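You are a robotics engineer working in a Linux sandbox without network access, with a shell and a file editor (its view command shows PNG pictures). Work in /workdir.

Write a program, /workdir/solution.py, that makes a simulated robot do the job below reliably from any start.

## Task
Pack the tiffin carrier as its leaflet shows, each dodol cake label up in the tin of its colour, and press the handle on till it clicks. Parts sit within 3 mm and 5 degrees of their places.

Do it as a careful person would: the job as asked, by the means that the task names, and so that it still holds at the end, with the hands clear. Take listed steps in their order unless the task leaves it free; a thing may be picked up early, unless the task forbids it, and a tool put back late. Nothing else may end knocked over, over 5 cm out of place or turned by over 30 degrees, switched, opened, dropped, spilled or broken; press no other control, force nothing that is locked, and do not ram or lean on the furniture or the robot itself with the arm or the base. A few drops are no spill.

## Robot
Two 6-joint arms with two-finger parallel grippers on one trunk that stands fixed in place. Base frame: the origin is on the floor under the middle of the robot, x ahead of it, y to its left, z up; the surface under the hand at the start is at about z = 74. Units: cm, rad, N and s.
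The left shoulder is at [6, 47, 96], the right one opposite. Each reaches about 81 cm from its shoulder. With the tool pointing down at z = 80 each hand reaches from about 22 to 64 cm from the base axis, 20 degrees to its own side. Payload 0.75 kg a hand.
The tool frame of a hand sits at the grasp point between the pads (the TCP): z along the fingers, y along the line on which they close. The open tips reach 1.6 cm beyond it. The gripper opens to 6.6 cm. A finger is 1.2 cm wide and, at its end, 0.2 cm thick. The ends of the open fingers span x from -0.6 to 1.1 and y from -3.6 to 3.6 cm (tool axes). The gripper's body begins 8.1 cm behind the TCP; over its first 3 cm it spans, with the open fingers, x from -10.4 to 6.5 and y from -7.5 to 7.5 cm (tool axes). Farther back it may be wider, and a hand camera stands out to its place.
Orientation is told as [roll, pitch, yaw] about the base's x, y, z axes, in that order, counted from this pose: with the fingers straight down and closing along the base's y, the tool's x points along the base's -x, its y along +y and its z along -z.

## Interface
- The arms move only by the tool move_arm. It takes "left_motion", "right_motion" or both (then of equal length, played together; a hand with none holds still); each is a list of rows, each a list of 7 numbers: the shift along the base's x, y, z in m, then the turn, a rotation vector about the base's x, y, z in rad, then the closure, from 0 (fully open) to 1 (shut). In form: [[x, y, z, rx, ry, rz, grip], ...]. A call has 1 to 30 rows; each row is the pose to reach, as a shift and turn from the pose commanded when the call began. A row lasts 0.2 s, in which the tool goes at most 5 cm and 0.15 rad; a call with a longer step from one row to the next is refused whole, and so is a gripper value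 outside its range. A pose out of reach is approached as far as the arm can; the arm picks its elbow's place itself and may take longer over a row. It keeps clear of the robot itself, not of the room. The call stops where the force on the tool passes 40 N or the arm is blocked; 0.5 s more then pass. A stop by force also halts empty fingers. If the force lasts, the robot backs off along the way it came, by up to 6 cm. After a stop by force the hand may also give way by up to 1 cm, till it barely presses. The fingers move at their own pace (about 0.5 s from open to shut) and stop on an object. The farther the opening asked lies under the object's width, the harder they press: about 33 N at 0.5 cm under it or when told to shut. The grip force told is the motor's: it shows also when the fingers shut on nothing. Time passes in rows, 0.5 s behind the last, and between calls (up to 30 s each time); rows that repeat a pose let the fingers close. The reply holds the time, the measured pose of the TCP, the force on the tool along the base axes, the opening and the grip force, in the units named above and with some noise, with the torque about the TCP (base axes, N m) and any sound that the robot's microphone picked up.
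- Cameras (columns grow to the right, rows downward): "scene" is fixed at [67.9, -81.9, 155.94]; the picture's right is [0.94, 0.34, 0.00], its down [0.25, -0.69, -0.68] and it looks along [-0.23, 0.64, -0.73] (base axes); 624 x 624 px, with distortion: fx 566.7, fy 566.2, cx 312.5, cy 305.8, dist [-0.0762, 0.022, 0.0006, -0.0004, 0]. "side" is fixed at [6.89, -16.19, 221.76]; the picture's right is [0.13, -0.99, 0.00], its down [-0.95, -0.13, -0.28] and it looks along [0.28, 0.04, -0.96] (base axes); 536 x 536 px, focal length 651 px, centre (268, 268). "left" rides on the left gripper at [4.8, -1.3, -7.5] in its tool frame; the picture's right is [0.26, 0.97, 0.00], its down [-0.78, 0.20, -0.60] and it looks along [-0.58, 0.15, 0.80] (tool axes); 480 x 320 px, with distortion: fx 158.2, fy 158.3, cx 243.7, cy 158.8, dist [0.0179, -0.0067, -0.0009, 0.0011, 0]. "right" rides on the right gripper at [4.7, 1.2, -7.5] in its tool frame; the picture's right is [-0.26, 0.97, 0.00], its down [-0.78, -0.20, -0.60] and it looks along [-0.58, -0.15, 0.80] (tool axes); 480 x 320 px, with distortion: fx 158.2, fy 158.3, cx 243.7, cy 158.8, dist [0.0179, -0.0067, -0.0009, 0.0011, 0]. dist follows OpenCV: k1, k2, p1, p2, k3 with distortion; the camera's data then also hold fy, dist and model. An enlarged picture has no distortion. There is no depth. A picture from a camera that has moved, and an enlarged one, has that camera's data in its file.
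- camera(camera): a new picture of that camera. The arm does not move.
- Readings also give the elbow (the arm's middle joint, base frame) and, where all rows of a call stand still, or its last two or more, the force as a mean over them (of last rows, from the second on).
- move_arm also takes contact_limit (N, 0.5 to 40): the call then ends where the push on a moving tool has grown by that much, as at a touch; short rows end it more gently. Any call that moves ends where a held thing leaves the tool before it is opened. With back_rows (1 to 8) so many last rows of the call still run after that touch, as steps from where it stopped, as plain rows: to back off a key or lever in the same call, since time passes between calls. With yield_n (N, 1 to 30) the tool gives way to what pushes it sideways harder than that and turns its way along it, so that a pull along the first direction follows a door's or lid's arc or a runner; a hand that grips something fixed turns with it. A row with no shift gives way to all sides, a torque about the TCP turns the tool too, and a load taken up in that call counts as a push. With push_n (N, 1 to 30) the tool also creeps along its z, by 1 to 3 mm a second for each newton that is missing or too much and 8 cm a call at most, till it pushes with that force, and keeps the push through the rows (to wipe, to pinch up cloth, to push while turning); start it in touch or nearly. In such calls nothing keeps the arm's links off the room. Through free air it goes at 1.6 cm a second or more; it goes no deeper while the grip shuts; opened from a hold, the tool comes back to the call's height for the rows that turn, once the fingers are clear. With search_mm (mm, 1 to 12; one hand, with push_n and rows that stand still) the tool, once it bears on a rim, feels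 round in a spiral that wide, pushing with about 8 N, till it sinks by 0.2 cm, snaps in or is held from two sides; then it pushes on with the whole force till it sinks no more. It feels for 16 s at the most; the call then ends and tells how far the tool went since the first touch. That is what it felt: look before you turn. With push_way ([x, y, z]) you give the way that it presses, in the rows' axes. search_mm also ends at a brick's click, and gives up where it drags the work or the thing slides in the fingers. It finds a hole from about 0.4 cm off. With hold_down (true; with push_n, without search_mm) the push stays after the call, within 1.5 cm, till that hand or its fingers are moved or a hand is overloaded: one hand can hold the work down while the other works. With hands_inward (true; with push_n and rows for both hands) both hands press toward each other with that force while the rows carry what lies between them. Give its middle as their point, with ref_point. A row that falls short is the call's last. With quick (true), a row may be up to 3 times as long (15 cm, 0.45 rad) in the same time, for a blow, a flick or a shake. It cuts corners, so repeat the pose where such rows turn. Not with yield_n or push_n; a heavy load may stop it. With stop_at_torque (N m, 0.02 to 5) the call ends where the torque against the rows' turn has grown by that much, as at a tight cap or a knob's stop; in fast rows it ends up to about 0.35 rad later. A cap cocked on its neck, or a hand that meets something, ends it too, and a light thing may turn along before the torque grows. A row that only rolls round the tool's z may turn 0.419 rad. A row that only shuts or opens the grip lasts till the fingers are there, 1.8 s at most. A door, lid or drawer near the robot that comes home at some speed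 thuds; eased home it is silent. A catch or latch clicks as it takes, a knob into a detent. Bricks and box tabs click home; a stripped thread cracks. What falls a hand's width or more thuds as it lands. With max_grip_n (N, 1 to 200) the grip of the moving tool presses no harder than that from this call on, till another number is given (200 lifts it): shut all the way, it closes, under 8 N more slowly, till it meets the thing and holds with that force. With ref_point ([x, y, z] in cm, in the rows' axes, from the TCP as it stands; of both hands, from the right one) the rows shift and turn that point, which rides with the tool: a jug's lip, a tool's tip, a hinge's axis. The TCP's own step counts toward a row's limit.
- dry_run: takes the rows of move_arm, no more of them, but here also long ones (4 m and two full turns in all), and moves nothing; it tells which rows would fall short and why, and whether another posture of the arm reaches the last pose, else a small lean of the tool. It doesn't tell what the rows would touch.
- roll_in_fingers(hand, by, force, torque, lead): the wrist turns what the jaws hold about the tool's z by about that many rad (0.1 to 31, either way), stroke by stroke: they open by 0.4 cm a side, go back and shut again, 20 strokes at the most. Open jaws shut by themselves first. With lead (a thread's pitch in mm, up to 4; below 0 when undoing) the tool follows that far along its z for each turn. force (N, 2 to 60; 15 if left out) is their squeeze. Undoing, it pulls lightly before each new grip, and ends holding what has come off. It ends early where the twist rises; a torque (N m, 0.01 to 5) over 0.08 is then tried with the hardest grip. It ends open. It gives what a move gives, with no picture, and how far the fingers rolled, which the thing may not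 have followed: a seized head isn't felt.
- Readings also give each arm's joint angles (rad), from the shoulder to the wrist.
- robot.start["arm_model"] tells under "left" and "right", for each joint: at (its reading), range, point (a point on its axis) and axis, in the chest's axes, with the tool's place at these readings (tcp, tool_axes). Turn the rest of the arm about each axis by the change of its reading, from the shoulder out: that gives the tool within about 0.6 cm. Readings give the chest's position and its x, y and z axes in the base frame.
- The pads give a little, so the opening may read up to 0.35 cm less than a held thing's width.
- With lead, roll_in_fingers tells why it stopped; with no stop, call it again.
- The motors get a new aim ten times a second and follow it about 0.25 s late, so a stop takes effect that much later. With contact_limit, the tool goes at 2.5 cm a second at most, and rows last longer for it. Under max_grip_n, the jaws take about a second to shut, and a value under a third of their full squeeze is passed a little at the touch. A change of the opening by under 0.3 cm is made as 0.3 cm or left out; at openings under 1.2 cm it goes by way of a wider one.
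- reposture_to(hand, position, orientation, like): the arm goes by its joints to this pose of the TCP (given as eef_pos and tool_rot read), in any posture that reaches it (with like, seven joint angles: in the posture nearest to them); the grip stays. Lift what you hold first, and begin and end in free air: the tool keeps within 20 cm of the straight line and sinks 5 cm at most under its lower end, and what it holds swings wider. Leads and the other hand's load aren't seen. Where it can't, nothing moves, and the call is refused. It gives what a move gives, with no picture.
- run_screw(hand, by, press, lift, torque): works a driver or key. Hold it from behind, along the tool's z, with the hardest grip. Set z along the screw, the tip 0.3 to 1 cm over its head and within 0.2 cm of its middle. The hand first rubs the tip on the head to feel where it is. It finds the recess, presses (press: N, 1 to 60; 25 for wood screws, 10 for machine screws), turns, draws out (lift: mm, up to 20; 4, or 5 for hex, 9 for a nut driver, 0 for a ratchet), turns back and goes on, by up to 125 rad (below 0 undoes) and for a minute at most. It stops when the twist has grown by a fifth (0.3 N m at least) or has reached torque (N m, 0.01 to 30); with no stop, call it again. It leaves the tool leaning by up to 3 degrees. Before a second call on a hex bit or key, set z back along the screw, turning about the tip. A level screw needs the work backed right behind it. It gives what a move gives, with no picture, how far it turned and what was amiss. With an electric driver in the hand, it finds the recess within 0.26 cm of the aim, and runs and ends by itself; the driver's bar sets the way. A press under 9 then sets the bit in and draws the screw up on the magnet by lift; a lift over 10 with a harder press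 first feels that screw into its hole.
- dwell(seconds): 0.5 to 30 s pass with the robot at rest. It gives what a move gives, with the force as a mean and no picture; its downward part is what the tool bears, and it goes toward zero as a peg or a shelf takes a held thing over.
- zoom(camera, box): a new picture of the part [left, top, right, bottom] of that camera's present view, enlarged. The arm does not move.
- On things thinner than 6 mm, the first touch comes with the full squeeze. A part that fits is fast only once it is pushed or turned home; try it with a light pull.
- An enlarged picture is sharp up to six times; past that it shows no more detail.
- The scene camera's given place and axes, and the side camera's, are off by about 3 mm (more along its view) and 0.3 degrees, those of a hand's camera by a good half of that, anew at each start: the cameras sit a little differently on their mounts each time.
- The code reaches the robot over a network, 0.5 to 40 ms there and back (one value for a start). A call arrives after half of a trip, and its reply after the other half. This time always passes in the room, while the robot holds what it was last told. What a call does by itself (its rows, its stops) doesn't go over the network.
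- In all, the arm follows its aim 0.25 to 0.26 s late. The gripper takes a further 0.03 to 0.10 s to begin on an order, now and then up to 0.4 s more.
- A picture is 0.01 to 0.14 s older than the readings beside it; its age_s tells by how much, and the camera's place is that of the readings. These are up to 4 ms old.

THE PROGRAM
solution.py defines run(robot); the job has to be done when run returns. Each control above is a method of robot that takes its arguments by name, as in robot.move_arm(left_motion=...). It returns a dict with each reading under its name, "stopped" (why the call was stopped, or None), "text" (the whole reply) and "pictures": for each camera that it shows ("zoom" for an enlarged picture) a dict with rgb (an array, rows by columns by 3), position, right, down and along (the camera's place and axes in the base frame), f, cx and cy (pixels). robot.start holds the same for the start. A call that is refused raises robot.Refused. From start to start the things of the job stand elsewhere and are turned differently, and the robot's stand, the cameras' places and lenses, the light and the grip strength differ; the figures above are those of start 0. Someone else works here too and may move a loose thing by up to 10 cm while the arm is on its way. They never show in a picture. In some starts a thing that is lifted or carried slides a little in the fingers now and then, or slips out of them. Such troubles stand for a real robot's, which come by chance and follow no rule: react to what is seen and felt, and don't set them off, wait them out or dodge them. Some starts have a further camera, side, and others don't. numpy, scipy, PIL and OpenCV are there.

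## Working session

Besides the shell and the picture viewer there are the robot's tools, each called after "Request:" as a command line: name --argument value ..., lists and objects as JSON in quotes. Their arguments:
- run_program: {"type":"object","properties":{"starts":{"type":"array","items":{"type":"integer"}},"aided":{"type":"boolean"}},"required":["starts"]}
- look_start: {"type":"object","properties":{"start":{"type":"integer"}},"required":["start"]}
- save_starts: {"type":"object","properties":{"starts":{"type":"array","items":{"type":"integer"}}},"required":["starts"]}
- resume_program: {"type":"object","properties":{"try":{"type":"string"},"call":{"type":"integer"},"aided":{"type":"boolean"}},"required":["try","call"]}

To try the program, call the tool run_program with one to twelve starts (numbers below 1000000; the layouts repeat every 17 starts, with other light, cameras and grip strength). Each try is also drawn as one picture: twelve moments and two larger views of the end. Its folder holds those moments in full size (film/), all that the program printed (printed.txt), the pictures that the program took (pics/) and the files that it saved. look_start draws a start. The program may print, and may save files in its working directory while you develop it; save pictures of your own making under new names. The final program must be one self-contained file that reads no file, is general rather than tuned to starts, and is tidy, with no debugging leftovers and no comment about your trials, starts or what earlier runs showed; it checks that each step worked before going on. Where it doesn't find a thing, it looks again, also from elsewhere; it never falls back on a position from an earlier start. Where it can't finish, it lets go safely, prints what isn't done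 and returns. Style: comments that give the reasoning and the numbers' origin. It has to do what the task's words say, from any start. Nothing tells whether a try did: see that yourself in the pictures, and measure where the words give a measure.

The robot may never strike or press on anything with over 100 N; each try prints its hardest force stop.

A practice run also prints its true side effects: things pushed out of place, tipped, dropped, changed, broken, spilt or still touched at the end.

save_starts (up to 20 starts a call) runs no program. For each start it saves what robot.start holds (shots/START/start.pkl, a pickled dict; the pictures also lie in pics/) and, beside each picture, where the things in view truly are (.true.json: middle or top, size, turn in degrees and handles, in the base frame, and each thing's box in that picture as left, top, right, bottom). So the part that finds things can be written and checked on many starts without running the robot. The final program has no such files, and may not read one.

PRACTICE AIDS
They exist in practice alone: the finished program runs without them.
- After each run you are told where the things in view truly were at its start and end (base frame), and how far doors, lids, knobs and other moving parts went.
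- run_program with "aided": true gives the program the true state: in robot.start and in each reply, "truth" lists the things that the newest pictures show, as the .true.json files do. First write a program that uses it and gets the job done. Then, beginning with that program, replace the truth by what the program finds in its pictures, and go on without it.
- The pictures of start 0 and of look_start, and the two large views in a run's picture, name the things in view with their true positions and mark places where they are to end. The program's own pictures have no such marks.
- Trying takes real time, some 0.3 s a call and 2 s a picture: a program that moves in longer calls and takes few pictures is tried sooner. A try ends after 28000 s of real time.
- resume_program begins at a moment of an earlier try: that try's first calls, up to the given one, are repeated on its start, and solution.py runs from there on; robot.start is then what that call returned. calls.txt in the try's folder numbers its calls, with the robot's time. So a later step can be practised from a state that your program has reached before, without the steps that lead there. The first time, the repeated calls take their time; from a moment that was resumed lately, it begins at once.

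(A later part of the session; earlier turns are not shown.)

```bash
cd /workdir; cat src/20_arm.py; cat src/35_parts.py
```

```text
# ----------------------------------------------------------------------------
# The arms
# ----------------------------------------------------------------------------

FULL_OPENING = 6.6
# Link lengths, from the joint points of robot.start["arm_model"].
UPPER_ARM, FOREARM, WRIST_TO_TCP = np.array([5.96, 0, 30.0]), 30.0, 20.0
FOREARM_RADIUS = 3.2
LINK_TO_TOOL = np.array([[0, 0, 1.0], [0, 1, 0], [-1, 0, 0]])
JOINTS = [0, 1, 3, 4, 5, 6]  # the third of the seven readings is a fixed joint
# Friction makes each joint trail its command. This is that lag, measured by stepping the
# joints to and fro, less its scatter: a correction should fall short rather than overshoot.
JOINT_LAG = np.array([1.5, 11.5, 5.5, 2, 2, 0.5]) / 1000
JOINT_MARGIN = np.array([0.15, 0.07, 0.15, 0.3, 0.25, 0.35])  # to the joints' ends, for corrections
STRETCH = 58.5  # the arm is straight at 60.6 from shoulder to wrist; the rest is for corrections


class Arm:
    """One arm: its kinematics, and moves that make up for the joints' friction.

    The tool lies some degrees and millimetres from where the motors read it.
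    That error is learnt from pictures, and all poses given here are true ones.
    Rows are always reckoned from the latest reading, so a stopped call leaves
    nothing out of step.
    """

    def __init__(self, robot, hand):
        self.robot, self.hand, self.other = robot, hand, None
        self.note(robot.start)
        model = robot.start["arm_model"][hand]
        self.shoulder = np.array(model["point"][1]) + robot.start["chest position"]
        self.limits = np.array(model["range"])[JOINTS]
        self.side = 1 if hand == "left" else -1
        self.mirror = np.array([-self.side, 1, 1, -self.side, 1, -self.side])
        self.mount = inverse(self.read) @ camera_pose(robot.start["pictures"][hand])
        self.trailing = np.zeros(6)  # -1..1: on which side of its play each joint lies
        self.error, self.errors = np.zeros(6), []
        self.closure, self.clicks = 0.0, 0
        self.load, self.hold = None, np.eye(4)  # the part in the fingers, its pose in tool axes

    def note(self, reply):
        R = Rotation.from_euler("xyz", reply[self.hand + "_tool_rot"]).as_matrix()
        self.read = pose(R @ DOWN, reply[self.hand + "_eef_pos"])
        self.angles = np.array(reply[self.hand + "_joint angles"])[JOINTS]
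        self.opening = reply[self.hand + "_opening"]

    def command(self, rows, **options):
        try:
            reply = self.robot.move_arm(**{self.hand + "_motion": rows}, **options)
        except self.robot.Refused as refusal:
            raise Trouble(f"a move of the {self.hand} arm was refused: {refusal}") from refusal
        for arm in (self, self.other):
            arm.note(reply)
        self.carry()
        self.clicks += any(sound in str(reply.get("heard")) for sound in ("click", "snap"))
        if self.load and "left the tool" in str(reply["stopped"]):
            self.load.T[2, 3], self.load.lost = TABLE + self.load.sizes.rest, True
            self.load = None
        if reply["stopped"]:
            raise Trouble(f"the {self.hand} arm {reply['stopped']}")

    def carry(self):
        if self.load:
            self.load.T = self.tool @ self.hold

    @property
    def tool(self):
        return nudged(self.read, self.error)

    @property
    def shape(self):
        return gripper_shape(round(self.opening, 1), self.side)

    @property
    def points(self):
        """Points on the hand and the arm's links, for the other arm to keep clear of."""
        elbow, wrist, _ = self.links(self.angles)
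        bones = np.vstack([np.linspace(self.shoulder, elbow, 8), np.linspace(elbow, wrist, 12)])
        return np.vstack([moved(self.tool, self.shape.hedge)]
                         + [bones + FOREARM_RADIUS * k * way for way in (X, Y, Z) for k in (-1, 1)])

    @property
    def body(self):
        """The arm as it may hide things from a fixed camera."""
        shape, block = Shape(), corners(*[(-FOREARM_RADIUS, FOREARM_RADIUS)] * 3)
        joints = self.shoulder, *self.links(self.angles)[:2]
        shape.solids = [Solid(np.vstack([block + a, block + b])) for a, b in zip(joints, joints[1:])]
        shape.solids += [Solid(moved(self.tool, solid.vertices)) for solid in self.shape.solids]
        return Body(shape, np.eye(4))

    def learn(self, true):
        self.error = difference(self.read, true)
        self.errors.append((true, self.error))

    def recall(self, goal):
        """Take on the error last seen in the posture most like goal's; less, the less alike."""
        def apart(entry):
            return norm(entry[0][:3, 3] - goal[:3, 3]) + 30 * norm(entry[0][:3, 2] - goal[:3, 2])
        if self.errors:
            nearest = min(reversed(self.errors), key=lambda entry: apart(entry) // 5)
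            self.error = nearest[1] * math.exp(-(apart(nearest) / 50) ** 2)
            self.carry()

    def links(self, q):
        """Elbow, wrist and tool pose at joint angles q."""
        q = q * self.mirror
        waist = turn(Z * q[0])
        fore = waist @ turn(Y * (q[1] + q[2] - math.pi / 2))
        hand = fore @ turn(X * q[3]) @ turn(Y * q[4]) @ turn(X * q[5])
        elbow = self.shoulder + waist @ turn(Y * q[1]) @ UPPER_ARM
        wrist = elbow + FOREARM * fore[:, 0]
        return elbow, wrist, pose(hand @ LINK_TO_TOOL, wrist + WRIST_TO_TCP * hand[:, 0])

    def stretch(self, T):
        """Distance from shoulder to wrist, for one pose or an array of them."""
        return norm(T[..., :3, 3] - WRIST_TO_TCP * T[..., :3, 2] - self.shoulder, axis=-1)

    def distance(self, points):
        """How far points lie from the shoulder, seen from above."""
        return norm((points - self.shoulder)[..., :2], axis=-1)

    def effort(self, T):
        """How awkward an array of poses is, from the stretch and the roll; infinite out of reach."""
        out = unit((T[..., :3, 3] - self.shoulder) * [1, 1, 0])
        natural = unit(np.cross(np.cross(Z, out), T[..., :3, 2]))  # the tool's x in the middle of its roll
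        roll = np.arccos(np.clip((natural * T[..., :3, 0]).sum(-1), -1, 1))
        stretch = self.stretch(T)
        return np.where(stretch < STRETCH, 0.04 * (stretch - 54).clip(0) + 0.02 * roll ** 2, np.inf)

    def solve(self, T, near=None):
        """Joint angles for a tool pose, elbow up; with near, the wrist posture next to it."""
        w = T[:3, 3] - WRIST_TO_TCP * T[:3, 2] - self.shoulder
        upper = norm(UPPER_ARM)
        d = np.clip(norm(w), 5, upper + FOREARM - 1e-3)
        waist, rise = math.atan2(w[1], w[0]), math.atan2(w[2], math.hypot(w[0], w[1]))
        shoulder = (math.atan2(UPPER_ARM[2], UPPER_ARM[0]) - rise
                    - math.acos((upper ** 2 + d * d - FOREARM ** 2) / (2 * upper * d)))
        dip = math.acos((FOREARM ** 2 + d * d - upper ** 2) / (2 * FOREARM * d)) - rise
        W = (turn(Z * waist) @ turn(Y * dip)).T @ T[:3, :3] @ LINK_TO_TOOL.T
        q = self.mirror * [waist, shoulder, dip - shoulder + math.pi / 2,
                           math.atan2(W[1, 0], -W[2, 0]), math.acos(np.clip(W[0, 0], -1, 1)),
                           math.atan2(W[0, 1], W[0, 2])]
        if near is not None:
            flipped = q * [1, 1, 1, 1, -1, 1] + [0, 0, 0, math.pi, 0, math.pi]
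            q = min((near + wrap(k - near) for k in (q, flipped)), key=lambda k: norm(k - near))
        return q

    def reaches(self, T, stretch=STRETCH, margin=JOINT_MARGIN):
        """Whether T can be held with room for corrections, the wrist bent well off straight."""
        if not 22 < self.stretch(T) < stretch:
            return False
        q = self.solve(T)
        return bool(np.all(q > self.limits[:, 0] + margin) and np.all(q < self.limits[:, 1] - margin)
                    and q[4] > 0.25 and abs(q[3]) < 2.0)

    def posture(self, T, near):
        """Joint angles for T or, at the edge of the reach, for a pose just inside it.

        A row out of reach ends its call, and at a nearly straight elbow the joints' friction reads as 40 N.
        """
        inward = unit(self.shoulder - backed(T, WRIST_TO_TCP)[:3, 3])
        T = shifted(T, inward * max(self.stretch(T) - STRETCH - 0.7, 0))
        return self.solve(T, near).clip(self.limits[:, 0] + 0.04, self.limits[:, 1] - 0.04)

    def follow(self, path, rest=2, **options):
        """Go through the poses of path, one to a row, and stay for rest more rows."""
        path = [nudged(T, -self.error) for T in list(path) + [path[-1]] * rest]
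        while path:
            q = self.solve(self.read, self.angles)
            origin, rows = self.links(q + JOINT_LAG * self.trailing)[2], [np.zeros(6)]
            # A call takes 30 rows of up to 5 cm and 0.15 rad; its rotation vectors must not wrap at half a turn.
            while path and len(rows) < 28 and norm(rows[-1][3:]) < 2.2:
                aim = path.pop(0)
                ahead = self.posture(aim, q)
                # A joint counts as having turned round once it is to go back by 2 mrad.
                self.trailing = np.clip(self.trailing + (ahead - q) / 0.001, -1, 1)
                q = ahead
                row = difference(origin, self.links(q + JOINT_LAG * self.trailing)[2])
                count = math.ceil(max(norm((row - rows[-1])[:3]) / 4.9, norm((row - rows[-1])[3:]) / 0.145, 1))
                rows += list(np.linspace(rows[-1], row, count + 1)[1:])
            self.command([[*map(float, row[:3] / 100), *map(float, row[3:]), self.closure] for row in rows[1:31]],
                         **options)
            # The tool comes to rest up to 2 cm off its command; a push moves it by design.
            short = difference(self.read, aim)
            if not options and max(norm(short[:3]) / 4, norm(short[3:]) / 0.35) > 1:
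                raise Trouble(f"the {self.hand} arm fell {norm(short[:3]):.0f} cm short")

    def line(self, goal, step=3.0, start=None):
        """Poses along the straight line to goal, step cm or 0.12 rad apart."""
        start = self.tool if start is None else start
        d = difference(start, goal)
        count = max(1, math.ceil(max(norm(d[:3]) / step, norm(d[3:]) / 0.12)))
        return [nudged(start, d * k / count) for k in range(1, count + 1)]

    def sweep(self, goal, step=3.0, start=None):
        """Poses on an arc round the shoulder to goal; the tool turns as the joints would."""
        start = self.tool if start is None else start
        a, b = self.solve(start), self.solve(goal)
        ends = [T[:3, 3] - self.shoulder for T in (start, goal)]
        ends = [np.array([math.hypot(*p[:2]), bearing(p), p[2]]) for p in ends]
        radial, around, rise = ends[1] - ends[0]
        length = norm([radial, around * max(ends[0][0], ends[1][0]), rise])
        count = max(1, math.ceil(max(length / step, np.abs(b - a).max() / 0.11,
                                     norm(difference(start, goal)[3:]) / 0.11)))
        path = []
        for share in np.arange(1, count + 1) / count:
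            radius, angle, z = ends[0] + share * (ends[1] - ends[0])
            path.append(pose(self.links(a + share * (b - a))[2][:3, :3],
                             self.shoulder + radius * heading(angle) + z * Z))
        return path

    def go(self, goal, step=3.0, **options):
        self.follow(self.line(goal, step), **options)

    def settle(self, goal, within, tries=4):
        """Go to goal and correct till the readings are within so many cm of it.

        Each try ends about 1 mm off, by chance, however small or slow its step.
        """
        for _ in range(tries):
            d = difference(self.tool, goal)
            if max(norm(d[:2]), abs(d[2]) / 2, 5 * norm(d[3:])) < within:
                break
            self.go(goal, 1.5)

    def grip(self, opening, force=200):
        self.closure = float(np.clip(1 - opening / FULL_OPENING, 0, 1))
        self.command([[0, 0, 0, 0, 0, 0, self.closure]] * 3, max_grip_n=force)

# A tin's axes: origin in the middle of its rim, z up, x through its lugs or straps.
RIM, WALL, TIN_HEIGHT, PITCH = 5.0, 4.86, 4.5, 4.0  # WALL: the middle of the wall
STRAP, STRAP_TOP, LUG_BOTTOM = 5.7, 15.4, -1.65
CAKE_RADIUS, CAKE_HEIGHT = 2.8, 2.6  # a cake's origin is the middle of its label
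SKIRT, KNOB_TOP = 0.6, 2.2  # below and above the lid's origin, which sits in the rim's plane
GRIP_HEIGHT, GRIP_RADIUS = 4.0, 0.9  # the handle's origin is under the middle of its bar
BOARD = np.array([15.0, 12.5, 0.8])  # half its length, half its width, its thickness
TABLE = 74.0
FLOOR = -4.1  # of a tin, inside

# The leaflet's steps in their order, each with the height of the part's origin over the base's rim.
SEATS = {"green cake": FLOOR + CAKE_HEIGHT}
for level, colour in enumerate(("yellow", "red", "purple"), 1):
    SEATS[colour + " tin"] = level * PITCH
    SEATS[colour + " cake"] = level * PITCH + FLOOR + CAKE_HEIGHT
SEATS.update(lid=3 * PITCH, handle=STRAP_TOP - 1.2)


def bowl():
    """A tin without lugs: a dark rim, light inside."""
    shape = Shape()
    shape.ring(4.765, 0, 90, -1, 1)
    shape.ring(4.765, -0.16, 90, -1, -1)
    shape.ring(5.015, 0, 36, 1, -1)
    shape.ring(5.015, -0.11, 48, 0, 1)
    shape.ring(4.94, -3.92, 36, 0, 1)
    shape.barrel([0, 0, -3.92], [0, 0, -0.3], 4.94)
    shape.solids.append(Wall(WALL, -TIN_HEIGHT, -0.05))
    return shape


def tin_shape():
    shape = bowl()
    for k in (-1, 1):
        shape.box([5.17 * k, 6.24 * k], [-1.025, 1.025], [LUG_BOTTOM, -0.64], 0.2)
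        shape.loop(corners([5.48 * k, 5.925 * k], [-0.71, 0.71], [-0.64])[[0, 1, 3, 2]], 0.2)
    return shape


def base_shape():
    shape = bowl()
    for x in (-STRAP, STRAP):
        shape.strip([x - 0.15, x + 0.15], [-0.6, 0.6], [-3.7, 14.8], 0.45)
        shape.loop([[x, -0.6, 14.8], [x, -0.25, STRAP_TOP], [x, 0.25, STRAP_TOP], [x, 0.6, 14.8]], 0.2)
    return shape


def cake_shape():
    shape = Shape()
    shape.ring(1.505, 0, 36, -1)  # the white label, and the coloured ring on it
    shape.ring(1.38, 0, 24, 1)
    shape.ring(1.27, 0, 24, -1)
    shape.ring(2.78, -0.46, 72, 0, -1)
    shape.ring(2.72, -CAKE_HEIGHT, 24, 0, 1)
    shape.ring(2.72, -CAKE_HEIGHT, 72, -1, 1)  # the wrapper gleams along its lower edge
    shape.barrel([0, 0, -2.4], [0, 0, -0.5], 2.78, 0.2)
    shape.solids.append(Solid(np.vstack([circle(2.7, -2.55), circle(2.7, -0.45), circle(2.45, 0)])))
    return shape


def lid_shape():
    shape = Shape()
    shape.ring(5.045, 0.24, 100, 0, -1)
    shape.ring(5.045, 0, 100, 0, 1)
    shape.ring(4.62, -SKIRT, 72, 0, 1)
    shape.ring(1.085, 1.93, 36, 1, -1)  # the dark knob
    shape.ring(1.085, 0.71, 36, 1, 1)
    shape.barrel([0, 0, 0.75], [0, 0, 1.85], 1.085, 0.2)
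    shape.solids.append(Solid(np.vstack([circle(5, 0.03), circle(5, 0.2), circle(1, 0.65)])))
    shape.solids.append(Solid(np.vstack([circle(4.6, -SKIRT), circle(4.6, 0)])))
    shape.solids.append(Solid(np.vstack([circle(1.03, 0.7), circle(1.03, 1.9)])))
    return shape


@functools.cache
def carrier_shape(packed):
    """The base with the parts named in packed; cakes lie too deep to tell anything."""
    shape = base_shape()
    for name in packed:
        if not name.endswith("cake"):
            shape.include(KINDS[name.split()[-1]].shape, SEATS[name])
    return shape


def handle_shape():
    shape = Shape()
    top = Z * GRIP_HEIGHT
    shape.box([-5.17, 5.17], [-1.0, 1.0], [0.02, 0.38], 0.5)
    shape.barrel(top - 2.5 * X, top + 2.5 * X, GRIP_RADIUS, 0.2)
    shape.solids.append(Solid(np.vstack([circle(r, x)[:, ::-1] + top for r, x in
                                         ((0.62, -3.55), (0.86, -2.5), (0.86, 2.5), (0.62, 3.55))])))
    for k in (-1, 1):
        shape.box([5.17 * k, 6.24 * k], [-1.02, 1.02], [0, 1.47], 0.3)
        shape.barrel(top + 2.6 * k * X, top + 3.6 * k * X, GRIP_RADIUS, 0.2, 0.66)
        shape.loop(circle(0.66, 3.6 * k)[:, ::-1] + top)
        bend = [[k * (4.7 + math.sin(a)), 0, 3.0 + math.cos(a)] for a in np.linspace(0, math.pi / 2, 5)]
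        rod = [top + 3.7 * k * X, *bend, [STRAP * k, 0, 1.6]]
        for a, b in zip(rod, rod[1:]):
            shape.barrel(a, b, 0.235)
    return shape


@functools.cache
def gripper_shape(opening, side):
    """The gripper's bodies in tool axes: two fingers, their rail, two cameras, the wrist."""
    shape, g = Shape(), opening / 2
    for k in (-1, 1):
        shape.solids.append(Solid(np.vstack([
            corners([-0.6, 0.65], [k * g, k * (g + 0.25)], [1.6]),
            corners([-2.05, 2.05], [k * (g + 0.3), k * (g + 2.2)], [-3.6]),
            corners([-2.65, 2.65], [k * (g + 0.6), k * (g + 2.7)], [-5.4, -6.2]),
            corners([-2.2, 1.7], [k * (g + 0.7), k * (g + 2.6)], [-8.1])])))
    for box in (([-3.2, 2.2], [-7.5, 7.5], [-9.9, -7.8]),
                ([3.6, 6.5], [-1.25 * side - 2.2, -1.25 * side + 2.2], [-9.6, -7.7]),
                ([-10.4, -6.5], [-2.2, 2.2], [-12.9, -8.9]),
                ([-6.5, -4], [-1.3, 1.3], [-12.6, -11]),
                ([-4, 2.5], [-2.8, 2.8], [-22, -9.9])):
        shape.solids.append(Solid(corners(*box)))
    return shape


@functools.cache
def finger_shape(opening):
    """All that a hand's own camera sees of it."""
    shape = Shape()
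    shape.solids = gripper_shape(opening, 1).solids[:2]
    return shape


def board_shape():
    shape = Shape()
    shape.loop(corners([-BOARD[0], BOARD[0]], [-BOARD[1], BOARD[1]], [0])[[0, 1, 3, 2]], 0.5)
    shape.samples[:, 6:9] = -unit(shape.samples[:, :3])  # it is lighter than the table
    return shape


# rest: height of the origin over the surface it lies on. foot: radius of what touches that surface.
# span: half its width from above. mass: its centre of mass on its z axis. least: the score that tells
# it from other things. opening: of the fingers on the way in. force: of the grip; a cake dents from 7 N on.
Kind = namedtuple("Kind", "shape rest foot span mass least opening force")
KINDS = {
    "base": Kind(base_shape(), TIN_HEIGHT, 4.6, RIM, -1.0, 0.44, 2.8, 200),
    "tin": Kind(tin_shape(), TIN_HEIGHT, 4.6, RIM, -2.7, 0.54, 2.8, 200),
    "cake": Kind(cake_shape(), CAKE_HEIGHT, 2.5, CAKE_RADIUS, -1.3, 0.4, FULL_OPENING, 4.5),
    "lid": Kind(lid_shape(), SKIRT, 4.5, 5.1, 0.2, 0.5, 4.5, 200),
    "handle": Kind(handle_shape(), 1.0, 6.7, 3.0, 2.0, 0.44, 3.4, 200),
}
```

```bash
cd /workdir; cat tmp/w.py; cat tmp/y3.py | head -30; ls -la runs/019_start106 | head -20
```

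```text
# w.py RUN call... : draws the watch fits
exec(open('/workdir/tmp/lib.py').read())
L=load('/workdir/runs/'+sys.argv[1]);ims=[];k=-1;Zs=[];packed=();names=[]
for n,kw,r in L:
    if n!='tag': k+=1
    if n=='zoom': Zs.append(r['pictures']['zoom'])
    if n=='tag' and 'packed' in kw: packed=kw['packed']
    if n=='tag' and kw['name']=='watch' and str(k) in sys.argv[2:]:
        c=Part('base',kw['carrier']);c.shape=carrier_shape(packed);p=Part(kw['pname'],kw['part'])
        for pic,C in((Zs[-2],kw['far']),(Zs[-1],kw['near'])):
            v=View(pic);v.T=C;v=v.behind([c,p]);ims.append(draw(v,[c,p],2));names.append(k)
show(ims,min(4,len(ims)),(330,400) if len(ims)>2 else (500,500),names=names)
exec(open('/workdir/tmp/lib.py').read())
for run in sys.argv[1:]:
  L=load('/workdir/runs/'+run);k=-1;out=[];last=None
  for n,kw,r in L:
    if n!='tag': k+=1
    if n=='move_arm': rd=r
    if n=='tag' and kw['name']=='watch' and kw['pname'].split()[-1] in('tin','handle'):
        t=kw['truth'];b=t['green tiffin tin'];p=t[true_name(kw['pname'])];h=kw['part'][2,3]-kw['carrier'][2,3]
        ce=wrap(yaw_of(kw['carrier'])/DEG-b['yaw'],180);pe=wrap(yaw_of(kw['part'])/DEG-p['yaw'],180)
        if last!=kw['pname']: out.append(f"| {kw['pname'][:1]} c{ce:.0f}:");last=kw['pname'];cnt=0
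        cnt+=1
        if cnt<9: out.append('%.0f'%(pe-ce))
  print(run[4:],' '.join(out).replace('-0','0'))
total 127312
drwxr-xr-x  4 agent agent     4096 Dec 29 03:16 .
drwxr-xr-x 60 agent agent     4096 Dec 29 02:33 ..
-rw-r--r--  1 agent agent    15889 Jan  1  1970 calls.txt
-rw-r--r--  1 agent agent    27485 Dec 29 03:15 dbg.txt
drwxr-xr-x  2 agent agent     4096 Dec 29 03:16 film
-rw-r--r--  1 agent agent  1274214 Jan  1  1970 film.png
-rw-r--r--  1 agent agent 34025719 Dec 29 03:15 log00.pkl
-rw-r--r--  1 agent agent 24561697 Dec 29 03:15 log01.pkl
-rw-r--r--  1 agent agent 24917195 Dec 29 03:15 log02.pkl
-rw-r--r--  1 agent agent 45344320 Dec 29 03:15 log03.pkl
drwxr-xr-x  2 agent agent    28672 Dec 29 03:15 pics
-rw-r--r--  1 agent agent      628 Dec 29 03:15 printed.txt
-rw-r--r--  1 agent agent   126818 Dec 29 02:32 solution.py
```

```bash
cd /workdir; cat src/40_vision.py
```

```text
# ----------------------------------------------------------------------------
# Seeing: fitting the shapes' edges to the edges in pictures
# ----------------------------------------------------------------------------

def doubts(across, height, tilt, spin):
    """Standard deviations of a pose: shifts along, then turns about the base's axes."""
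    return np.array([across, across, height, tilt, tilt, spin])


SURE = doubts(1e-3, 1e-3, 1e-5, 1e-5)
# Fixed draws from a normal distribution, to spread trial poses over a doubt.
DRAWS = np.vstack([np.zeros(6), np.random.default_rng(0).normal(size=(399, 6))])


class Body:
    """A shape at a pose T, believed beforehand to lie within doubt of prior."""

    def __init__(self, shape, T, doubt=SURE):
        self.shape, self.T, self.prior, self.doubt = shape, T, T, doubt


class View:
    """An undistorted picture. T, in doubt like a body's pose, is the pose of what
    carries the camera: the tool for a hand's camera, else the camera itself."""

    def __init__(self, picture, doubt=SURE, tool=None):
        told = camera_pose(picture)
        self.T = self.prior = told if tool is None else tool
        self.mount, self.doubt = inverse(self.T) @ told, doubt
        self.f, self.centre = picture["f"], np.array([picture["cx"], picture["cy"]])
        self.rgb = np.asarray(picture["rgb"], np.float32)
        self.size = np.array(self.rgb.shape[1::-1])
        self.screens = []  # (shape, the body or view whose pose it has or None for this view, margin)
        # The root evens out contrast between dark and light surroundings. Colour is
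        # tripled, as wood on wood differs in little else, and smoothed more, being grainier.
        root = np.sqrt(self.rgb / 255 + 0.01)
        self.image = (cv2.GaussianBlur(root, (0, 0), 0.7)
                      + 2 * cv2.GaussianBlur(root - root.mean(2, keepdims=True), (0, 0), 1.3))
        self.cache = {}

    @property
    def camera(self):
        return self.T @ self.mount

    def project(self, points):
        C = self.camera
        c = (points - C[:3, 3]) @ C[:3, :3]
        return self.centre + self.f * c[..., :2] / np.maximum(c[..., 2:], 0.1)

    def scale(self, point):
        """Pixels to a centimetre near point."""
        return self.f / max(moved(inverse(self.camera), point)[2], 1.0)

    def from_above(self, middle, reach, scale=8.0):
        """The picture as if the camera looked straight down at the square round middle.

        In it, a thing that is moved over the table keeps its size and nearly its outline.
        """
        eye, size = self.camera[:3, 3], int(2 * reach * scale)
        centre = size / 2 + scale * (eye - middle)[:2] * [1, -1]
        square = corners([-reach, reach], [-reach, reach], [0]) / 4 + middle
        warp = cv2.getPerspectiveTransform(
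            np.float32(self.project(square)), np.float32(size / 2 + scale * (square - middle)[:, :2] * [1, -1]))
        rgb = cv2.warpPerspective(self.rgb, warp, (size, size), borderMode=cv2.BORDER_REPLICATE)
        return View(dict(rgb=rgb, position=eye, right=X, down=-Y, along=-Z, f=scale * (eye - middle)[2],
                         cx=centre[0], cy=centre[1]))

    def behind(self, bodies):
        """The same view, told of bodies that may hide things in it."""
        view = copy.copy(self)
        view.screens = self.screens + [(body.shape, body, 0.08) for body in bodies]
        return view

    def shows(self, points, own=None):
        """Which points are in the picture and behind no screen but the body own."""
        uv = self.project(points)
        seen = np.all((uv > 2) & (uv < self.size - 3), -1)
        for shape, owner, margin in self.screens:
            if (owner or self) is not own:
                back = inverse((owner or self).T)
                seen &= ~shape.hides(moved(back, points), moved(back, self.camera[:3, 3]), margin)
        return seen

    def read(self, image, uv):
        flat = np.asarray(uv, np.float32).reshape(-1, uv.shape[-2], 2)
        values = cv2.remap(image, flat, None, cv2.INTER_LINEAR, borderMode=cv2.BORDER_REPLICATE)
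        return values.reshape(uv.shape[:-1] + image.shape[2:])

    def slope(self, blur):
        """The colours' slopes along both picture axes at this blur, and a faint edge's slope."""
        blur = round(2 * max(blur, 0.8)) / 2
        if blur not in self.cache:
            smooth = cv2.GaussianBlur(self.image, (0, 0), blur)
            dx, dy = (cv2.Sobel(smooth, cv2.CV_32F, *k, scale=1 / 8) for k in ((1, 0), (0, 1)))
            grain = np.median(np.hypot(dx[::4, ::4], dy[::4, ::4]).sum(2))
            self.cache[blur] = dx, dy, max(2.5 * grain, 0.02 / blur)
        return self.cache[blur]

    def strength(self, uv, normals, signs, blur):
        """0..1: how much of an edge lies at uv across the normals, lighter where signs say."""
        dx, dy, faint = self.slope(blur)
        return edge_strength(self.read(dx, uv), self.read(dy, uv), normals, signs, faint)

    def strength_maps(self, step, border):
        """The strength at every step-th pixel, for 16 normals with a sign and 8 without."""
        if (step, border) not in self.cache:
            dx, dy, faint = self.slope(0.6 * step)
            maps = [edge_strength(dx[::step, ::step], dy[::step, ::step],
                                  np.float32(heading(k * math.pi / 8)[:2]), np.float32(k < 16), faint)
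                    for k in range(24)]
            self.cache[step, border] = np.pad(np.float32(maps), ((0, 0), (border, border + 1), (border, border + 1)))
        return self.cache[step, border]

    def outline(self, body, keyed=None):
        """The body's edge samples that show: their points, pixels, normals and signs."""
        T = body.T
        s, seen = body.shape.edges(moved(inverse(T), self.camera[:3, 3]))
        s = s[seen if keyed is None else seen & ((s[:, 12] > 0) == keyed)]
        s = s[self.shows(moved(T, s[:, :3]), body)]
        points = moved(T, s[:, :3])
        uv = self.project(points)
        tangents = unit(self.project(points + 0.01 * s[:, 3:6] @ T[:3, :3].T) - uv)
        normals = tangents[:, ::-1] * [1, -1]
        lighter = self.project(points + 0.01 * s[:, 6:9] @ T[:3, :3].T) - uv
        return points, uv, normals, np.sign((lighter * normals).sum(1).round(9))

    def rates(self, points, normals, pivot):
        """Pixels by which points cross their edges for each of six motions about pivot."""
        C = self.camera
        c = (points - C[:3, 3]) @ C[:3, :3]
        across = (np.c_[normals, -(normals * c[:, :2]).sum(1) / c[:, 2]] * self.f / c[:, 2:]) @ C[:3, :3].T
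        return np.c_[across, np.cross(points - pivot, across)]

    def colour(self, points, own):
        """Hue (degrees), saturation and value of the median colour at those points of the body own that show."""
        points = moved(own.T, points)
        seen = self.shows(points, own)
        rgb = np.median(self.read(self.rgb, self.project(points[seen] if seen.any() else points)), 0) / 255
        return cv2.cvtColor(np.float32([[rgb]]), cv2.COLOR_RGB2HSV)[0, 0]


def edge_strength(dx, dy, normals, signs, faint):
    """Slope across an edge counts for it and slope along it against it; it saturates past faint."""
    across = dx * normals[..., :1] + dy * normals[..., 1:]
    along = dy * normals[..., :1] - dx * normals[..., 1:]
    ones = np.ones(3, np.float32)
    size = (np.where(signs == 0, np.abs(across) @ ones, signs * (across @ ones)) - np.abs(along) @ ones).clip(0)
    return size / (size + faint)


def strengths(view, body):
    _, uv, normals, signs = view.outline(body)
    return view.strength(uv, normals, signs, 1.0) if len(uv) else np.zeros(0)


def match(view, body):
    """0..1: the mean edge strength under the body's outline; little if little of it shows."""
    found = strengths(view, body)
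    return found.sum() / (len(found) + 10)


def edge_offsets(view, body, reach):
    """For each edge sample: its point, normal, the offset (px) to the picture's edge, a weight."""
    points, uv, normals, signs = view.outline(body)
    if len(uv) == 0:
        return points, normals, np.zeros(0), np.zeros(0)
    reach = max(reach * view.scale(body.T[:3, 3]), 2.0)
    ticks = np.linspace(-reach, reach, 21)
    profile = view.strength(uv[:, None] + ticks[:, None] * normals[:, None], normals[:, None],
                            signs[:, None], reach / 8)
    left, mid, right = profile[:, :-2], profile[:, 1:-1], profile[:, 2:]
    merit = mid * ((mid > left) & (mid >= right)) * np.exp(-1.5 * (ticks[1:-1] / reach) ** 2)
    best = (np.arange(len(uv)), merit.argmax(1))
    fine = 0.5 * (left[best] - right[best]) / np.minimum(left[best] - 2 * mid[best] + right[best], -1e-6)
    return (points, normals, ticks[1:-1][best[1]] + fine.clip(-0.5, 0.5) * (ticks[1] - ticks[0]),
            mid[best] ** 2 * (merit[best] > 0))


def adjust(views, bodies, reach=0.3, rounds=6):
    """Fit bodies and cameras together by least squares on the edge offsets.

    Edges are sought within reach cm at first and ever nearer after. The priors
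    hold whatever the pictures leave open.
    """
    free = [*views, *bodies]
    stiffness = np.diag(np.concatenate([k.doubt for k in free]) ** -2.0)
    for span in np.geomspace(reach, 0.1, rounds):
        rows, offsets, weights, widths = [], [], [], []
        for v, view in enumerate(views):
            for b, body in enumerate(bodies, len(views)):
                points, normals, offset, weight = edge_offsets(view, body, span)
                J = np.zeros((len(points), len(free), 6))
                J[:, b] = view.rates(points, normals, body.T[:3, 3])
                J[:, v] = -view.rates(points, normals, view.T[:3, 3])
                rows.append(J.reshape(len(points), 6 * len(free)))
                offsets.append(offset)
                weights.append(weight)
                widths.append(np.full(len(points), max(0.35 * span * view.scale(body.T[:3, 3]), 0.7)))
        J, offset, weight, width = (np.concatenate(k) for k in (rows, offsets, weights, widths))
        pull = np.concatenate([difference(k.T, k.prior) for k in free])
        d = 0 * pull
        for _ in range(4):
            # Edge errors are far from independent, hence twice the width as their deviation.
            w = weight / (1 + ((offset - J @ d) / width) ** 2) ** 2 / (2 * width) ** 2
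            d = np.linalg.solve(J.T @ (w[:, None] * J) + stiffness, J.T @ (w * offset) + stiffness @ pull)
        for k, step in zip(free, d.reshape(-1, 6)):
            k.T = nudged(k.T, step)


def scan(view, body, poses, reach, grain=0.15, keyed=None, apart=None):
    """Try each of poses at every shift across the line of sight, up to reach cm in steps of grain.

    Gives (score, pose) pairs, the best first: one for each of poses or, with
    apart, one for each place that is the best within so many cm.
    """
    start, scale = body.T, view.scale(body.T[:3, 3])
    step = max(2, round(grain * scale))
    border = 4 * math.ceil(reach * scale / step / 4)
    maps, width = view.strength_maps(step, border), 2 * border + 1
    scores = np.zeros((len(poses), width, width), np.float32)
    for score, body.T in zip(scores, poses):
        _, uv, normals, signs = view.outline(body, keyed)
        sector = np.round(np.arctan2(normals[:, 1], normals[:, 0]) * 8 / math.pi).astype(int)
        sector = np.where(signs == 0, 16 + sector % 8, (sector + 8 * (signs < 0)) % 16)
        picks = np.c_[sector, np.round(uv / step).astype(int)][::1 + len(uv) // 200]
        for k, u, v in picks:
            score += maps[k, v:v + width, u:u + width]
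        score /= len(picks) + 10
    body.T = start
    if apart is None:
        peaks = [(k, *divmod(score.argmax(), width)) for k, score in enumerate(scores)]
    else:
        best = scores.max(0)
        tops = np.argwhere((best == ndimage.maximum_filter(best, round(2 * apart * scale / step))) & (best > 0.1))
        peaks = [(scores[:, v, u].argmax(), v, u) for v, u in tops]
    peaks.sort(key=lambda peak: -scores[peak])
    return [(scores[k, v, u], shifted(poses[k], view.camera[:3, :2] @ [u - border, v - border] * step / scale))
            for k, v, u in peaks]


def seek(view, body, doubt, reach, trials=60):
    """The score and the pose, within about doubt of the body's, that suit this one picture best.

    Edge fits stick at wrong edges a few millimetres off, so the most promising
    of many trial poses are fitted, and then poses close to the best of these.
    """
    kept = body.T, body.prior, body.doubt, view.T, view.prior, view.doubt
    guess, view.prior, view.doubt, body.doubt = body.T, view.T, SURE, doubt
    poses, fits = [nudged(guess, d * doubt) for d in DRAWS[:trials]], []
    for grain, count in ((0.2, 4), (0.1, 3)):
        for _, T in scan(view, body, poses, reach, grain)[:count]:
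            body.T, body.prior = T, pose(guess[:3, :3], T[:3, 3])
            adjust([view], [body])
            unlikely = ((difference(guess, body.T) / doubt)[3:] ** 2).sum()
            fits.append((match(view, body) - 0.003 * unlikely, body.T))
        best = max(fits, key=lambda fit: fit[0])
        poses, reach = [nudged(best[1], 0.4 * d * doubt) for d in DRAWS[:1 + trials // 2]], min(reach, 0.8)
    body.T, body.prior, body.doubt, view.T, view.prior, view.doubt = kept
    return best


def turn_merits(view, body, angles):
    """For each turn of the body about its own axis, by how much its keyed edges' strength exceeds that of chance."""
    start, merits = body.T, []
    for angle in angles:
        body.T = spun(start, angle)
        _, uv, normals, signs = view.outline(body, keyed=True)
        merits.append((view.strength(uv, normals, signs, 0.06 * view.scale(start[:3, 3])) - 0.2).sum() if len(uv) else 0)
    body.T = start
    return np.array(merits)


def spins(view, body, span, count):
    """Turns of the body about its own axis, up to span and 8 degrees apart, that best suit its keyed edges."""
    start, found = body.T, []
    for _, T in scan(view, body, [spun(start, a) for a in np.arange(-span, span, 2 * DEG)], 0.4, 0.1, keyed=True):
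        angle = spin_between(start, T)
        if all(abs(wrap(angle - other, math.pi)) > 8 * DEG for other in found):
            found.append(angle)
    return found[:count]
```

```bash
cd /workdir; python tmp/y3.py 019_start{103,106,107,5001,5006,5010,5014}; python tmp/w.py 019_start106 629 650
```

```text
start103 | y c-1: 1 2 2 2 1 0 0 0 | r c1: -1 -2 -1 -2 -2 -2 0 -2 | p c0: -1 -1 -1 -1 -1 -1 0 | h c0: 1 1 1 1
start106 | y c-1: 0 0 0 0 0 0 0 0 | r c-1: -1 -1 0 -1 -1 -1 1 0 | p c1: -1 -1 0 -1 -2 -2 -1 | h c-2: 2 2 4 4 3 3 4 4
start107 | y c-2: 0 2 2 1 1 1 1 1 | r c-1: -1 0 1 1 1 1 1 2 | p c-1: 0 2 2 2 2 2 3 2 | h c-2: 2 3 3 2
start5001 | y c1: 0 0 0 0 0 0 0 1 | r c0: 1 1 1 1 1 0 0 0 | p c-1: 1 0 -1 -1 -1 0 -1 | h c2: 1 -1 -3 -3 -2
start5006 | y c0: 1 1 2 2 0 0 -1 0 | r c0: 0 0 0 0 0 0 0 0 | p c1: -1 0 -2 -2 -2 -1 -1 | h c-1: 2 1 1 1 1
start5010 | y c0: 0 1 0 1 0 1 1 0 | r c0: 0 1 0 -1 -2 -1 0 0 | p c0: 0 -2 -2 -2 -2 -2 -2 0 | h c-1: 6 1 1 1 0
start5014 | y c-1: 0 1 0 0 0 0 0 0 | r c0: 0 0 0 -1 -1 0 0 0 | p c0: -1 -1 -1 -1 -1 -1 0 | h c1: -2 -1 -1 -1
```

View /workdir/tmp/m1.png

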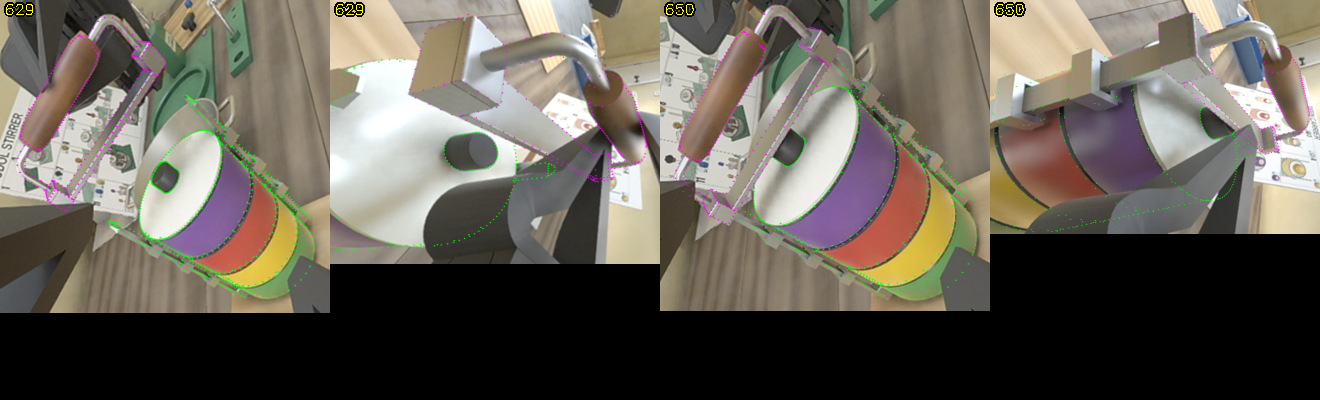

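```bash
cd /workdir; sed -i 's/^show(ims.*/show(ims,min(4,len(ims)),(330,400) if len(ims)>2 else (650,650),names=names)/' tmp/w.py; python tmp/w.py 019_start106 650; sed -n 1,165p src/30_shapes.py | grep -n "def strip" -A16; cat src/60_cell.py | sed -n 1,120p
```

```text
125:    def strip(self, xs, ys, zs, gap):
126-        """An upright flat bar, known by its two outlines: seen edgewise, its four edges would count twice."""
127-        c = corners(xs, ys, zs)
128-        for a, b in zip(c[::2], c[1::2]):
129-            self.line(a, b, gap, (a - c.mean(0)) * [1, 1, 0], 2)
130-        self.solids.append(Solid(c))
131-
132-    def barrel(self, a, b, radius, gap=0.4, end_radius=None):
133-        """A cylinder or slim cone from a to b, known by its two outlines."""
134-        a, b = np.array(a, float), np.array(b, float)
135-        count, growth = max(1, round(norm(b - a) / gap)), (end_radius or radius) - radius
136-        share = (np.arange(count)[:, None] + 0.5) / count
137-        rows = np.c_[a + share * (b - a), 0 * share + unit(b - a), radius + share * growth,
138-                     0 * share + growth / norm(b - a)]
139-        self.barrels = np.vstack([self.barrels, rows])
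140-
141-    def include(self, other, height):


# ----------------------------------------------------------------------------
# What is known of the table, and the looks that keep it up to date
# ----------------------------------------------------------------------------

# Three overlapping squares cover all of the table that either arm can pick from.
TILES, TILE_REACH = corners([49], (-42, -2, 38), [TABLE]), 26
CAMERA_DOUBT = doubts(0.4, 0.5, 0.35 * DEG, 0.35 * DEG)  # "off by about 3 mm and 0.3 degrees"
TOOL_DOUBT = doubts(0.6, 0.6, 3 * DEG, 3 * DEG)  # "some millimetres and mostly 2 to 6 degrees"


class Cell:
    def __init__(self, robot):
        self.robot = robot
        self.left, self.right = self.arms = [Arm(robot, hand) for hand in ("left", "right")]
        self.left.other, self.right.other = self.right, self.left
        self.cameras = [camera for camera in ("scene", "side") if camera in robot.start["pictures"]]
        self.corrections = {camera: np.eye(4) for camera in self.cameras}  # of their told poses
        self.parts = {}  # the loose parts, and "base" for the carrier as far as it is packed
        self.boards, self.packed, self.area = [], (), None
        self.misses = []  # (kind, place) where a close look showed no such part
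        self.failures = []  # (name, arm, tool pose) of the grasps that led to trouble

    @property
    def carrier(self):
        return self.parts["base"]

    @property
    def missing(self):
        return [name for name in ("base", *SEATS) if name not in self.parts and name not in self.packed]

    def heights(self, points, grow=0.0):
        """The height of the surface under points, were the boards larger by grow all round."""
        height = np.full(points.shape[:-1], TABLE)
        for board in self.boards:
            height += BOARD[2] * (np.abs(moved(inverse(board), points)[..., :2]) < BOARD[:2] + grow).all(-1)
        return height

    def floor(self, points, margin):
        """The height of the surface under each set of points; NaN if a board's edge comes within margin."""
        low = self.heights(points, -margin).min(-1)
        return np.where(self.heights(points, margin).max(-1) > low, np.nan, low)

    def mark_area(self):
        """Only the boards and the strip between them are known to be table with nothing else on it."""
        known = [moved(board, board_shape().cloud) for board in self.boards]
        if len(known) < 2:
            known += [part.points for part in self.parts.values()]
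        if known:
            self.area = ConvexHull(np.vstack(known)[:, :2]).equations

    def beyond(self, points):
        """How far points stand out of the known area, away from the robot or to its sides.

        The leaflet begins 4.5 cm or more behind the boards and leans back by 27 degrees.
        """
        sides = self.area[self.area[:, 0] > -0.5]
        return (points[..., :2] @ sides[:, :2].T + sides[:, 2]).max(-1) - 3 - 0.4 * (points[..., 2] - TABLE)

    def enlarge(self, camera, C, points, margin):
        """A picture of points with margin cm round them, by a camera that is thought to be at C."""
        whole = self.robot.start["pictures"][camera]
        size = np.array(whole["rgb"].shape[1::-1])
        c = moved(inverse(C), points)
        uv = whole["f"] * c[:, :2] / c[:, 2:].clip(1) + [whole["cx"], whole["cy"]]
        extent = np.ptp(uv, axis=0) + 2 * margin * whole["f"] / max(c[:, 2].mean(), 1)
        half = size / 2 * np.clip((extent / size).max(), 0.18, 1)  # it is sharp up to six times
        middle = np.clip((uv.min(0) + uv.max(0)) / 2, half, size - half)
        return self.robot.zoom(camera=camera, box=[int(k) for k in (*(middle - half), *(middle + half))])[
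            "pictures"]["zoom"]

    def screened(self, view, points):
        """The view, told of the parts that may hide some of points."""
        aim, eye = points.mean(0), view.camera[:3, 3]
        radius = norm(points - aim, axis=1).max() + 2
        return view.behind(part for part in self.parts.values() if from_segment(part.points, aim, eye).min() < radius)

    def fixed_view(self, camera, points, margin):
        view = View(self.enlarge(camera, camera_pose(self.robot.start["pictures"][camera]), points, margin))
        view.T = view.prior = view.T @ self.corrections[camera]
        return view.behind(arm.body for arm in self.arms)

    def hand_view(self, arm, points, margin, doubt=TOOL_DOUBT):
        view = View(self.enlarge(arm.hand, arm.tool @ arm.mount, points, margin), doubt, arm.read)
        view.T = view.prior = arm.tool
        view.screens.append((finger_shape(round(arm.opening, 1)), None, 0.15))
        return view

    def settled(self, part, eye, grow):
        """The pose in which part comes to rest from lying flat at a board's height, on its line of sight from eye.

        Of all tilts and lifts that take its footprint clear of the surface, that one leaves its centre of mass lowest.
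        """
        sight, foot = (eye - part.middle) / (eye - part.middle)[2], part.middle - Z * part.sizes.rest
        T = part.flat(foot + sight * (TABLE + BOARD[2] - foot[2]), yaw_of(part.T))
        for _ in range(5):
            points, middle = moved(T, part.footprint), moved(T, part.centre)
            levers = (np.vstack([moved(T, Z * part.sizes.mass), points]) - middle) * [1, 1, 0] + Z
            *slope, lift = linprog(levers[0], -levers[1:], points[:, 2] - self.heights(points, grow),
                                   bounds=[(-0.4, 0.4), (-0.4, 0.4), (None, None)]).x
            T = pose(swing(Z, Z - [*slope, 0]), middle + lift * sight) @ shifted(T, -middle)
        return T

    def ground(self, view, part):
        """Fit a lying part to a view, and give its score.

        A board's edge may prop it. Its place by that edge is known to 4 mm, which may leave two ways
        to lie; the picture decides between them, and overrules both if it is clearly against them.
        """
        free, eye = part.T, view.camera[:3, 3]
        score, T = rest_on(view, part, free[2, 3] + (self.heights(part.points) - part.points[:, 2]).max(), 0.3, 0.1)
        fits, tried = [(score - 0.08, T)], []
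        for grow in (0, -0.4, 0.4):
            part.T = free
            part.T = self.settled(part, eye, grow)
            if all(norm(difference(T, part.T)[3:]) > 5 * DEG for T in tried):
                tried.append(part.T)
                if norm(difference(free, part.T)[3:]) > 3 * DEG:
                    part.T = seek(view, part, part.doubts(0.1, 0.02), 1.2, 8)[1]
```

View /workdir/tmp/m1.png

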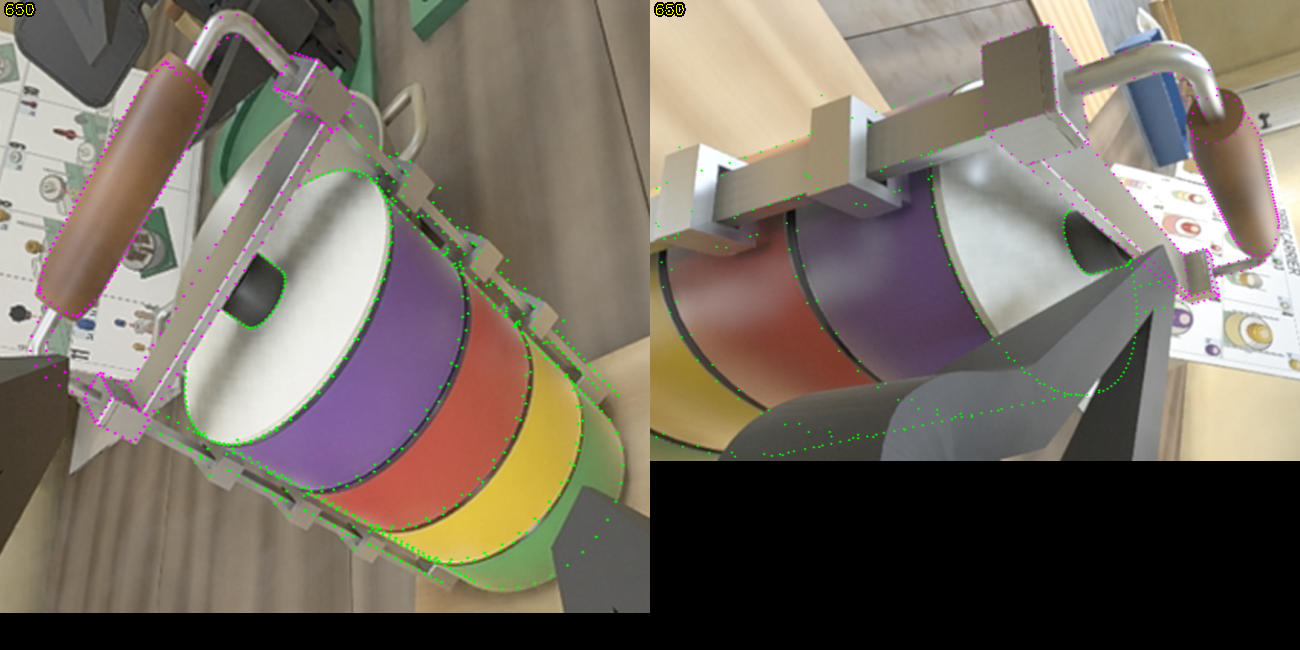

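```bash
cd /workdir; awk '$1>=548 && $1<=570' runs/019_start5006/dbg.txt | cut -c1-220; awk '$1>=630 && $1<=660' runs/019_start5006/dbg.txt | grep -E "MOVE|travel" | cut -c1-200; echo; awk '$1>=660 && $1<=700' runs/019_start5010/dbg.txt | cut -c1-200; echo; awk '$1>=246 && $1<=266' runs/019_start5030/dbg.txt | cut -c1-200
```

```text
550 survey: boards=2 missing=[] 
551 MOVE handle right final=True lean=14 level=True [29.6 -5.6 75.1] -> [ 43.7 -28.1  93.5] vs[0.1 -0.0 -0.0 t92/92 y-0]
551   travel right n=15 least=4.4 ends=5.8 top=105 to [34.  -3.3 84.5]
555   sight handle 0.65 d=(0.32 -0.17 0.47|-0.6 2.6 0.0)
555      err=(-0.29 0.05 -0.08|2.6 1.6 1.4) vs[0.3 -0.1 -0.0 t92/92 y-0]
558   sight handle 0.60 d=(-0.08 -0.19 -0.11|0.1 -0.5 0.2)
558      err=(-0.23 0.13 -0.01|2.7 2.0 1.1) vs[0.3 -0.2 -0.0 t92/92 y-0]
562   at grasp d=(-0.08 0.00 0.09|-0.0 0.0 0.1)
563   opening 1.67 force 33.2
565   hold handle 0.56 d=(0.06 -0.04 0.06|0.1 -0.1 0.6) vs[0.2 -0.2 0.1 t93/93 y-0]
565   travel right n=40 least=2.0 ends=2.0 top=104 to [ 43.9 -28.9 100.7]
566   ## right hand out of reach, approached as far as the arm can: row 14 (row 14: joint 5 at its end (1 is at the shoulder); short by 0.9 cm and 0.14 rad)
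566 TROUBLE the right arm fell 8 cm short
566   travel right n=10 least=3.7 ends=3.7 top=104 to [33.7 -5.6 79.2]
568   hold handle 0.54 d=(-0.03 -0.03 -0.07|0.4 -0.4 -0.2) vs[0.3 -0.2 0.1 t93/93 y1]
570   put d=(0.02 0.10 0.08|0.2 -0.3 -0.1)
631 MOVE handle right final=True lean=22 level=True [30.  -5.2 75.1] -> [ 43.7 -28.1  93.5] vs[0.1 -0.1 -0.0 t92/92 y-0]
631   travel right n=25 least=5.8 ends=5.8 top=105 to [37.8 -5.3 84.3]
645   travel right n=38 least=2.0 ends=2.0 top=104 to [ 44.  -29.4 101. ]
647   travel left n=18 least=5.8 ends=5.8 top=105 to [ 38.1 -12.7 101.3]

663    watch [56 83 44 83] 1 dt=0.06 rel[0.14 0.03 0.04 t0/0 y0]
663   released [ 0.13 -0.01  0.  ] true[-0.1 0.1 -0.1 t0]
663 DONE lid [ 0.13 -0.01  0.17] true[-0.1 0.1 -0.1 t0]
663   travel left n=17 least=5.0 ends=5.0 top=104 to [ 11.  20. 104.]
664   travel right n=16 least=3.8 ends=3.8 top=104 to [ 11. -20. 104.]
669 survey: boards=2 missing=[] 
670 MOVE handle right final=True lean=27 level=True [ 29.8 -12.2  75.1] -> [ 43.2 -25.8  93.5] vs[-0.2 0.0 -0.0 t92/92 y-1]
670   travel right n=16 least=3.3 ends=3.3 top=105 to [ 24.8 -16.   83.8]
673   sight handle 0.56 d=(-1.03 1.93 -0.01|0.0 2.0 7.8)
673      err=(0.04 -0.95 -0.13|-0.5 1.3 -6.2) vs[-0.3 0.7 -0.0 t92/92 y1]
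675   sight handle 0.67 d=(-1.03 0.02 -0.13|-1.0 -0.3 0.2)
675      err=(0.55 -0.99 -0.06|0.6 1.7 -6.6) vs[-0.9 0.7 -0.0 t92/92 y1]
677   ## right hand out of reach, approached as far as the arm can: row 1 (row 1: the arm would meet the robot's body; short by 0.7 cm and 0.017 rad)
678   ## right hand out of reach, approached as far as the arm can: row 1 (row 1: the arm would meet the robot's body; short by 1.5 cm and 0.017 rad)
679   ## right hand out of reach, approached as far as the arm can: row 1 (row 1: the arm would meet the robot's body; short by 1.4 cm and 0.017 rad)
680   ## right hand out of reach, approached as far as the arm can: row 1 (row 1: the arm would meet the robot's body; short by 0.9 cm and 0.0 rad)
680   at grasp d=(-0.90 -0.23 3.39|1.0 0.6 -0.3)
681   opening 0.0 force 26.1
681 TROUBLE the fingers shut to 0.0 cm, so not on the handle
683   travel right n=16 least=3.7 ends=1.4 top=104 to [ 11. -20. 104.]
688 survey: boards=2 missing=[] 
689 MOVE handle right final=True lean=14 level=True [ 29.8 -12.2  75.1] -> [ 43.2 -25.8  93.5] vs[-0.2 0.0 -0.0 t92/92 y-1]
689   travel right n=13 least=3.9 ends=5.0 top=104 to [ 26.9 -16.3  84.5]
693   sight handle 0.66 d=(0.59 0.31 0.20|0.2 -2.0 1.1)
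693      err=(0.36 -1.06 -0.11|0.2 3.6 -7.0) vs[-0.0 0.1 -0.0 t92/92 y-0]
695   sight handle 0.67 d=(-0.40 0.14 0.05|0.4 0.9 0.5)
695      err=(0.51 -1.12 -0.14|0.2 2.8 -7.4) vs[-0.1 0.2 -0.0 t92/92 y-0]
698   at grasp d=(-0.03 -0.11 0.03|-0.3 0.2 -0.3)
699   opening 1.67 force 33.3

250 survey: boards=2 missing=[] 
251 MOVE yellow cake right final=False lean=38 level=True [57.5 -0.9 76.6] -> [ 45.5 -12.   76.6] vs[0.1 -0.0 0.0 t0/0 y0]
251   travel right n=21 least=5.8 ends=5.8 top=104 to [53.3 -5.1 83.3]
256   sight yellow cake 0.25 d=(0.37 1.74 1.77|0.7 0.0 -0.0)
256 TROUBLE the right hand's camera does not show the yellow cake where it was
257   travel right n=20 least=5.8 ends=5.8 top=104 to [ 11. -20. 104.]
264 survey: boards=2 missing=[] 
264 TROUBLE neither hand has a way to move the yellow cake
```

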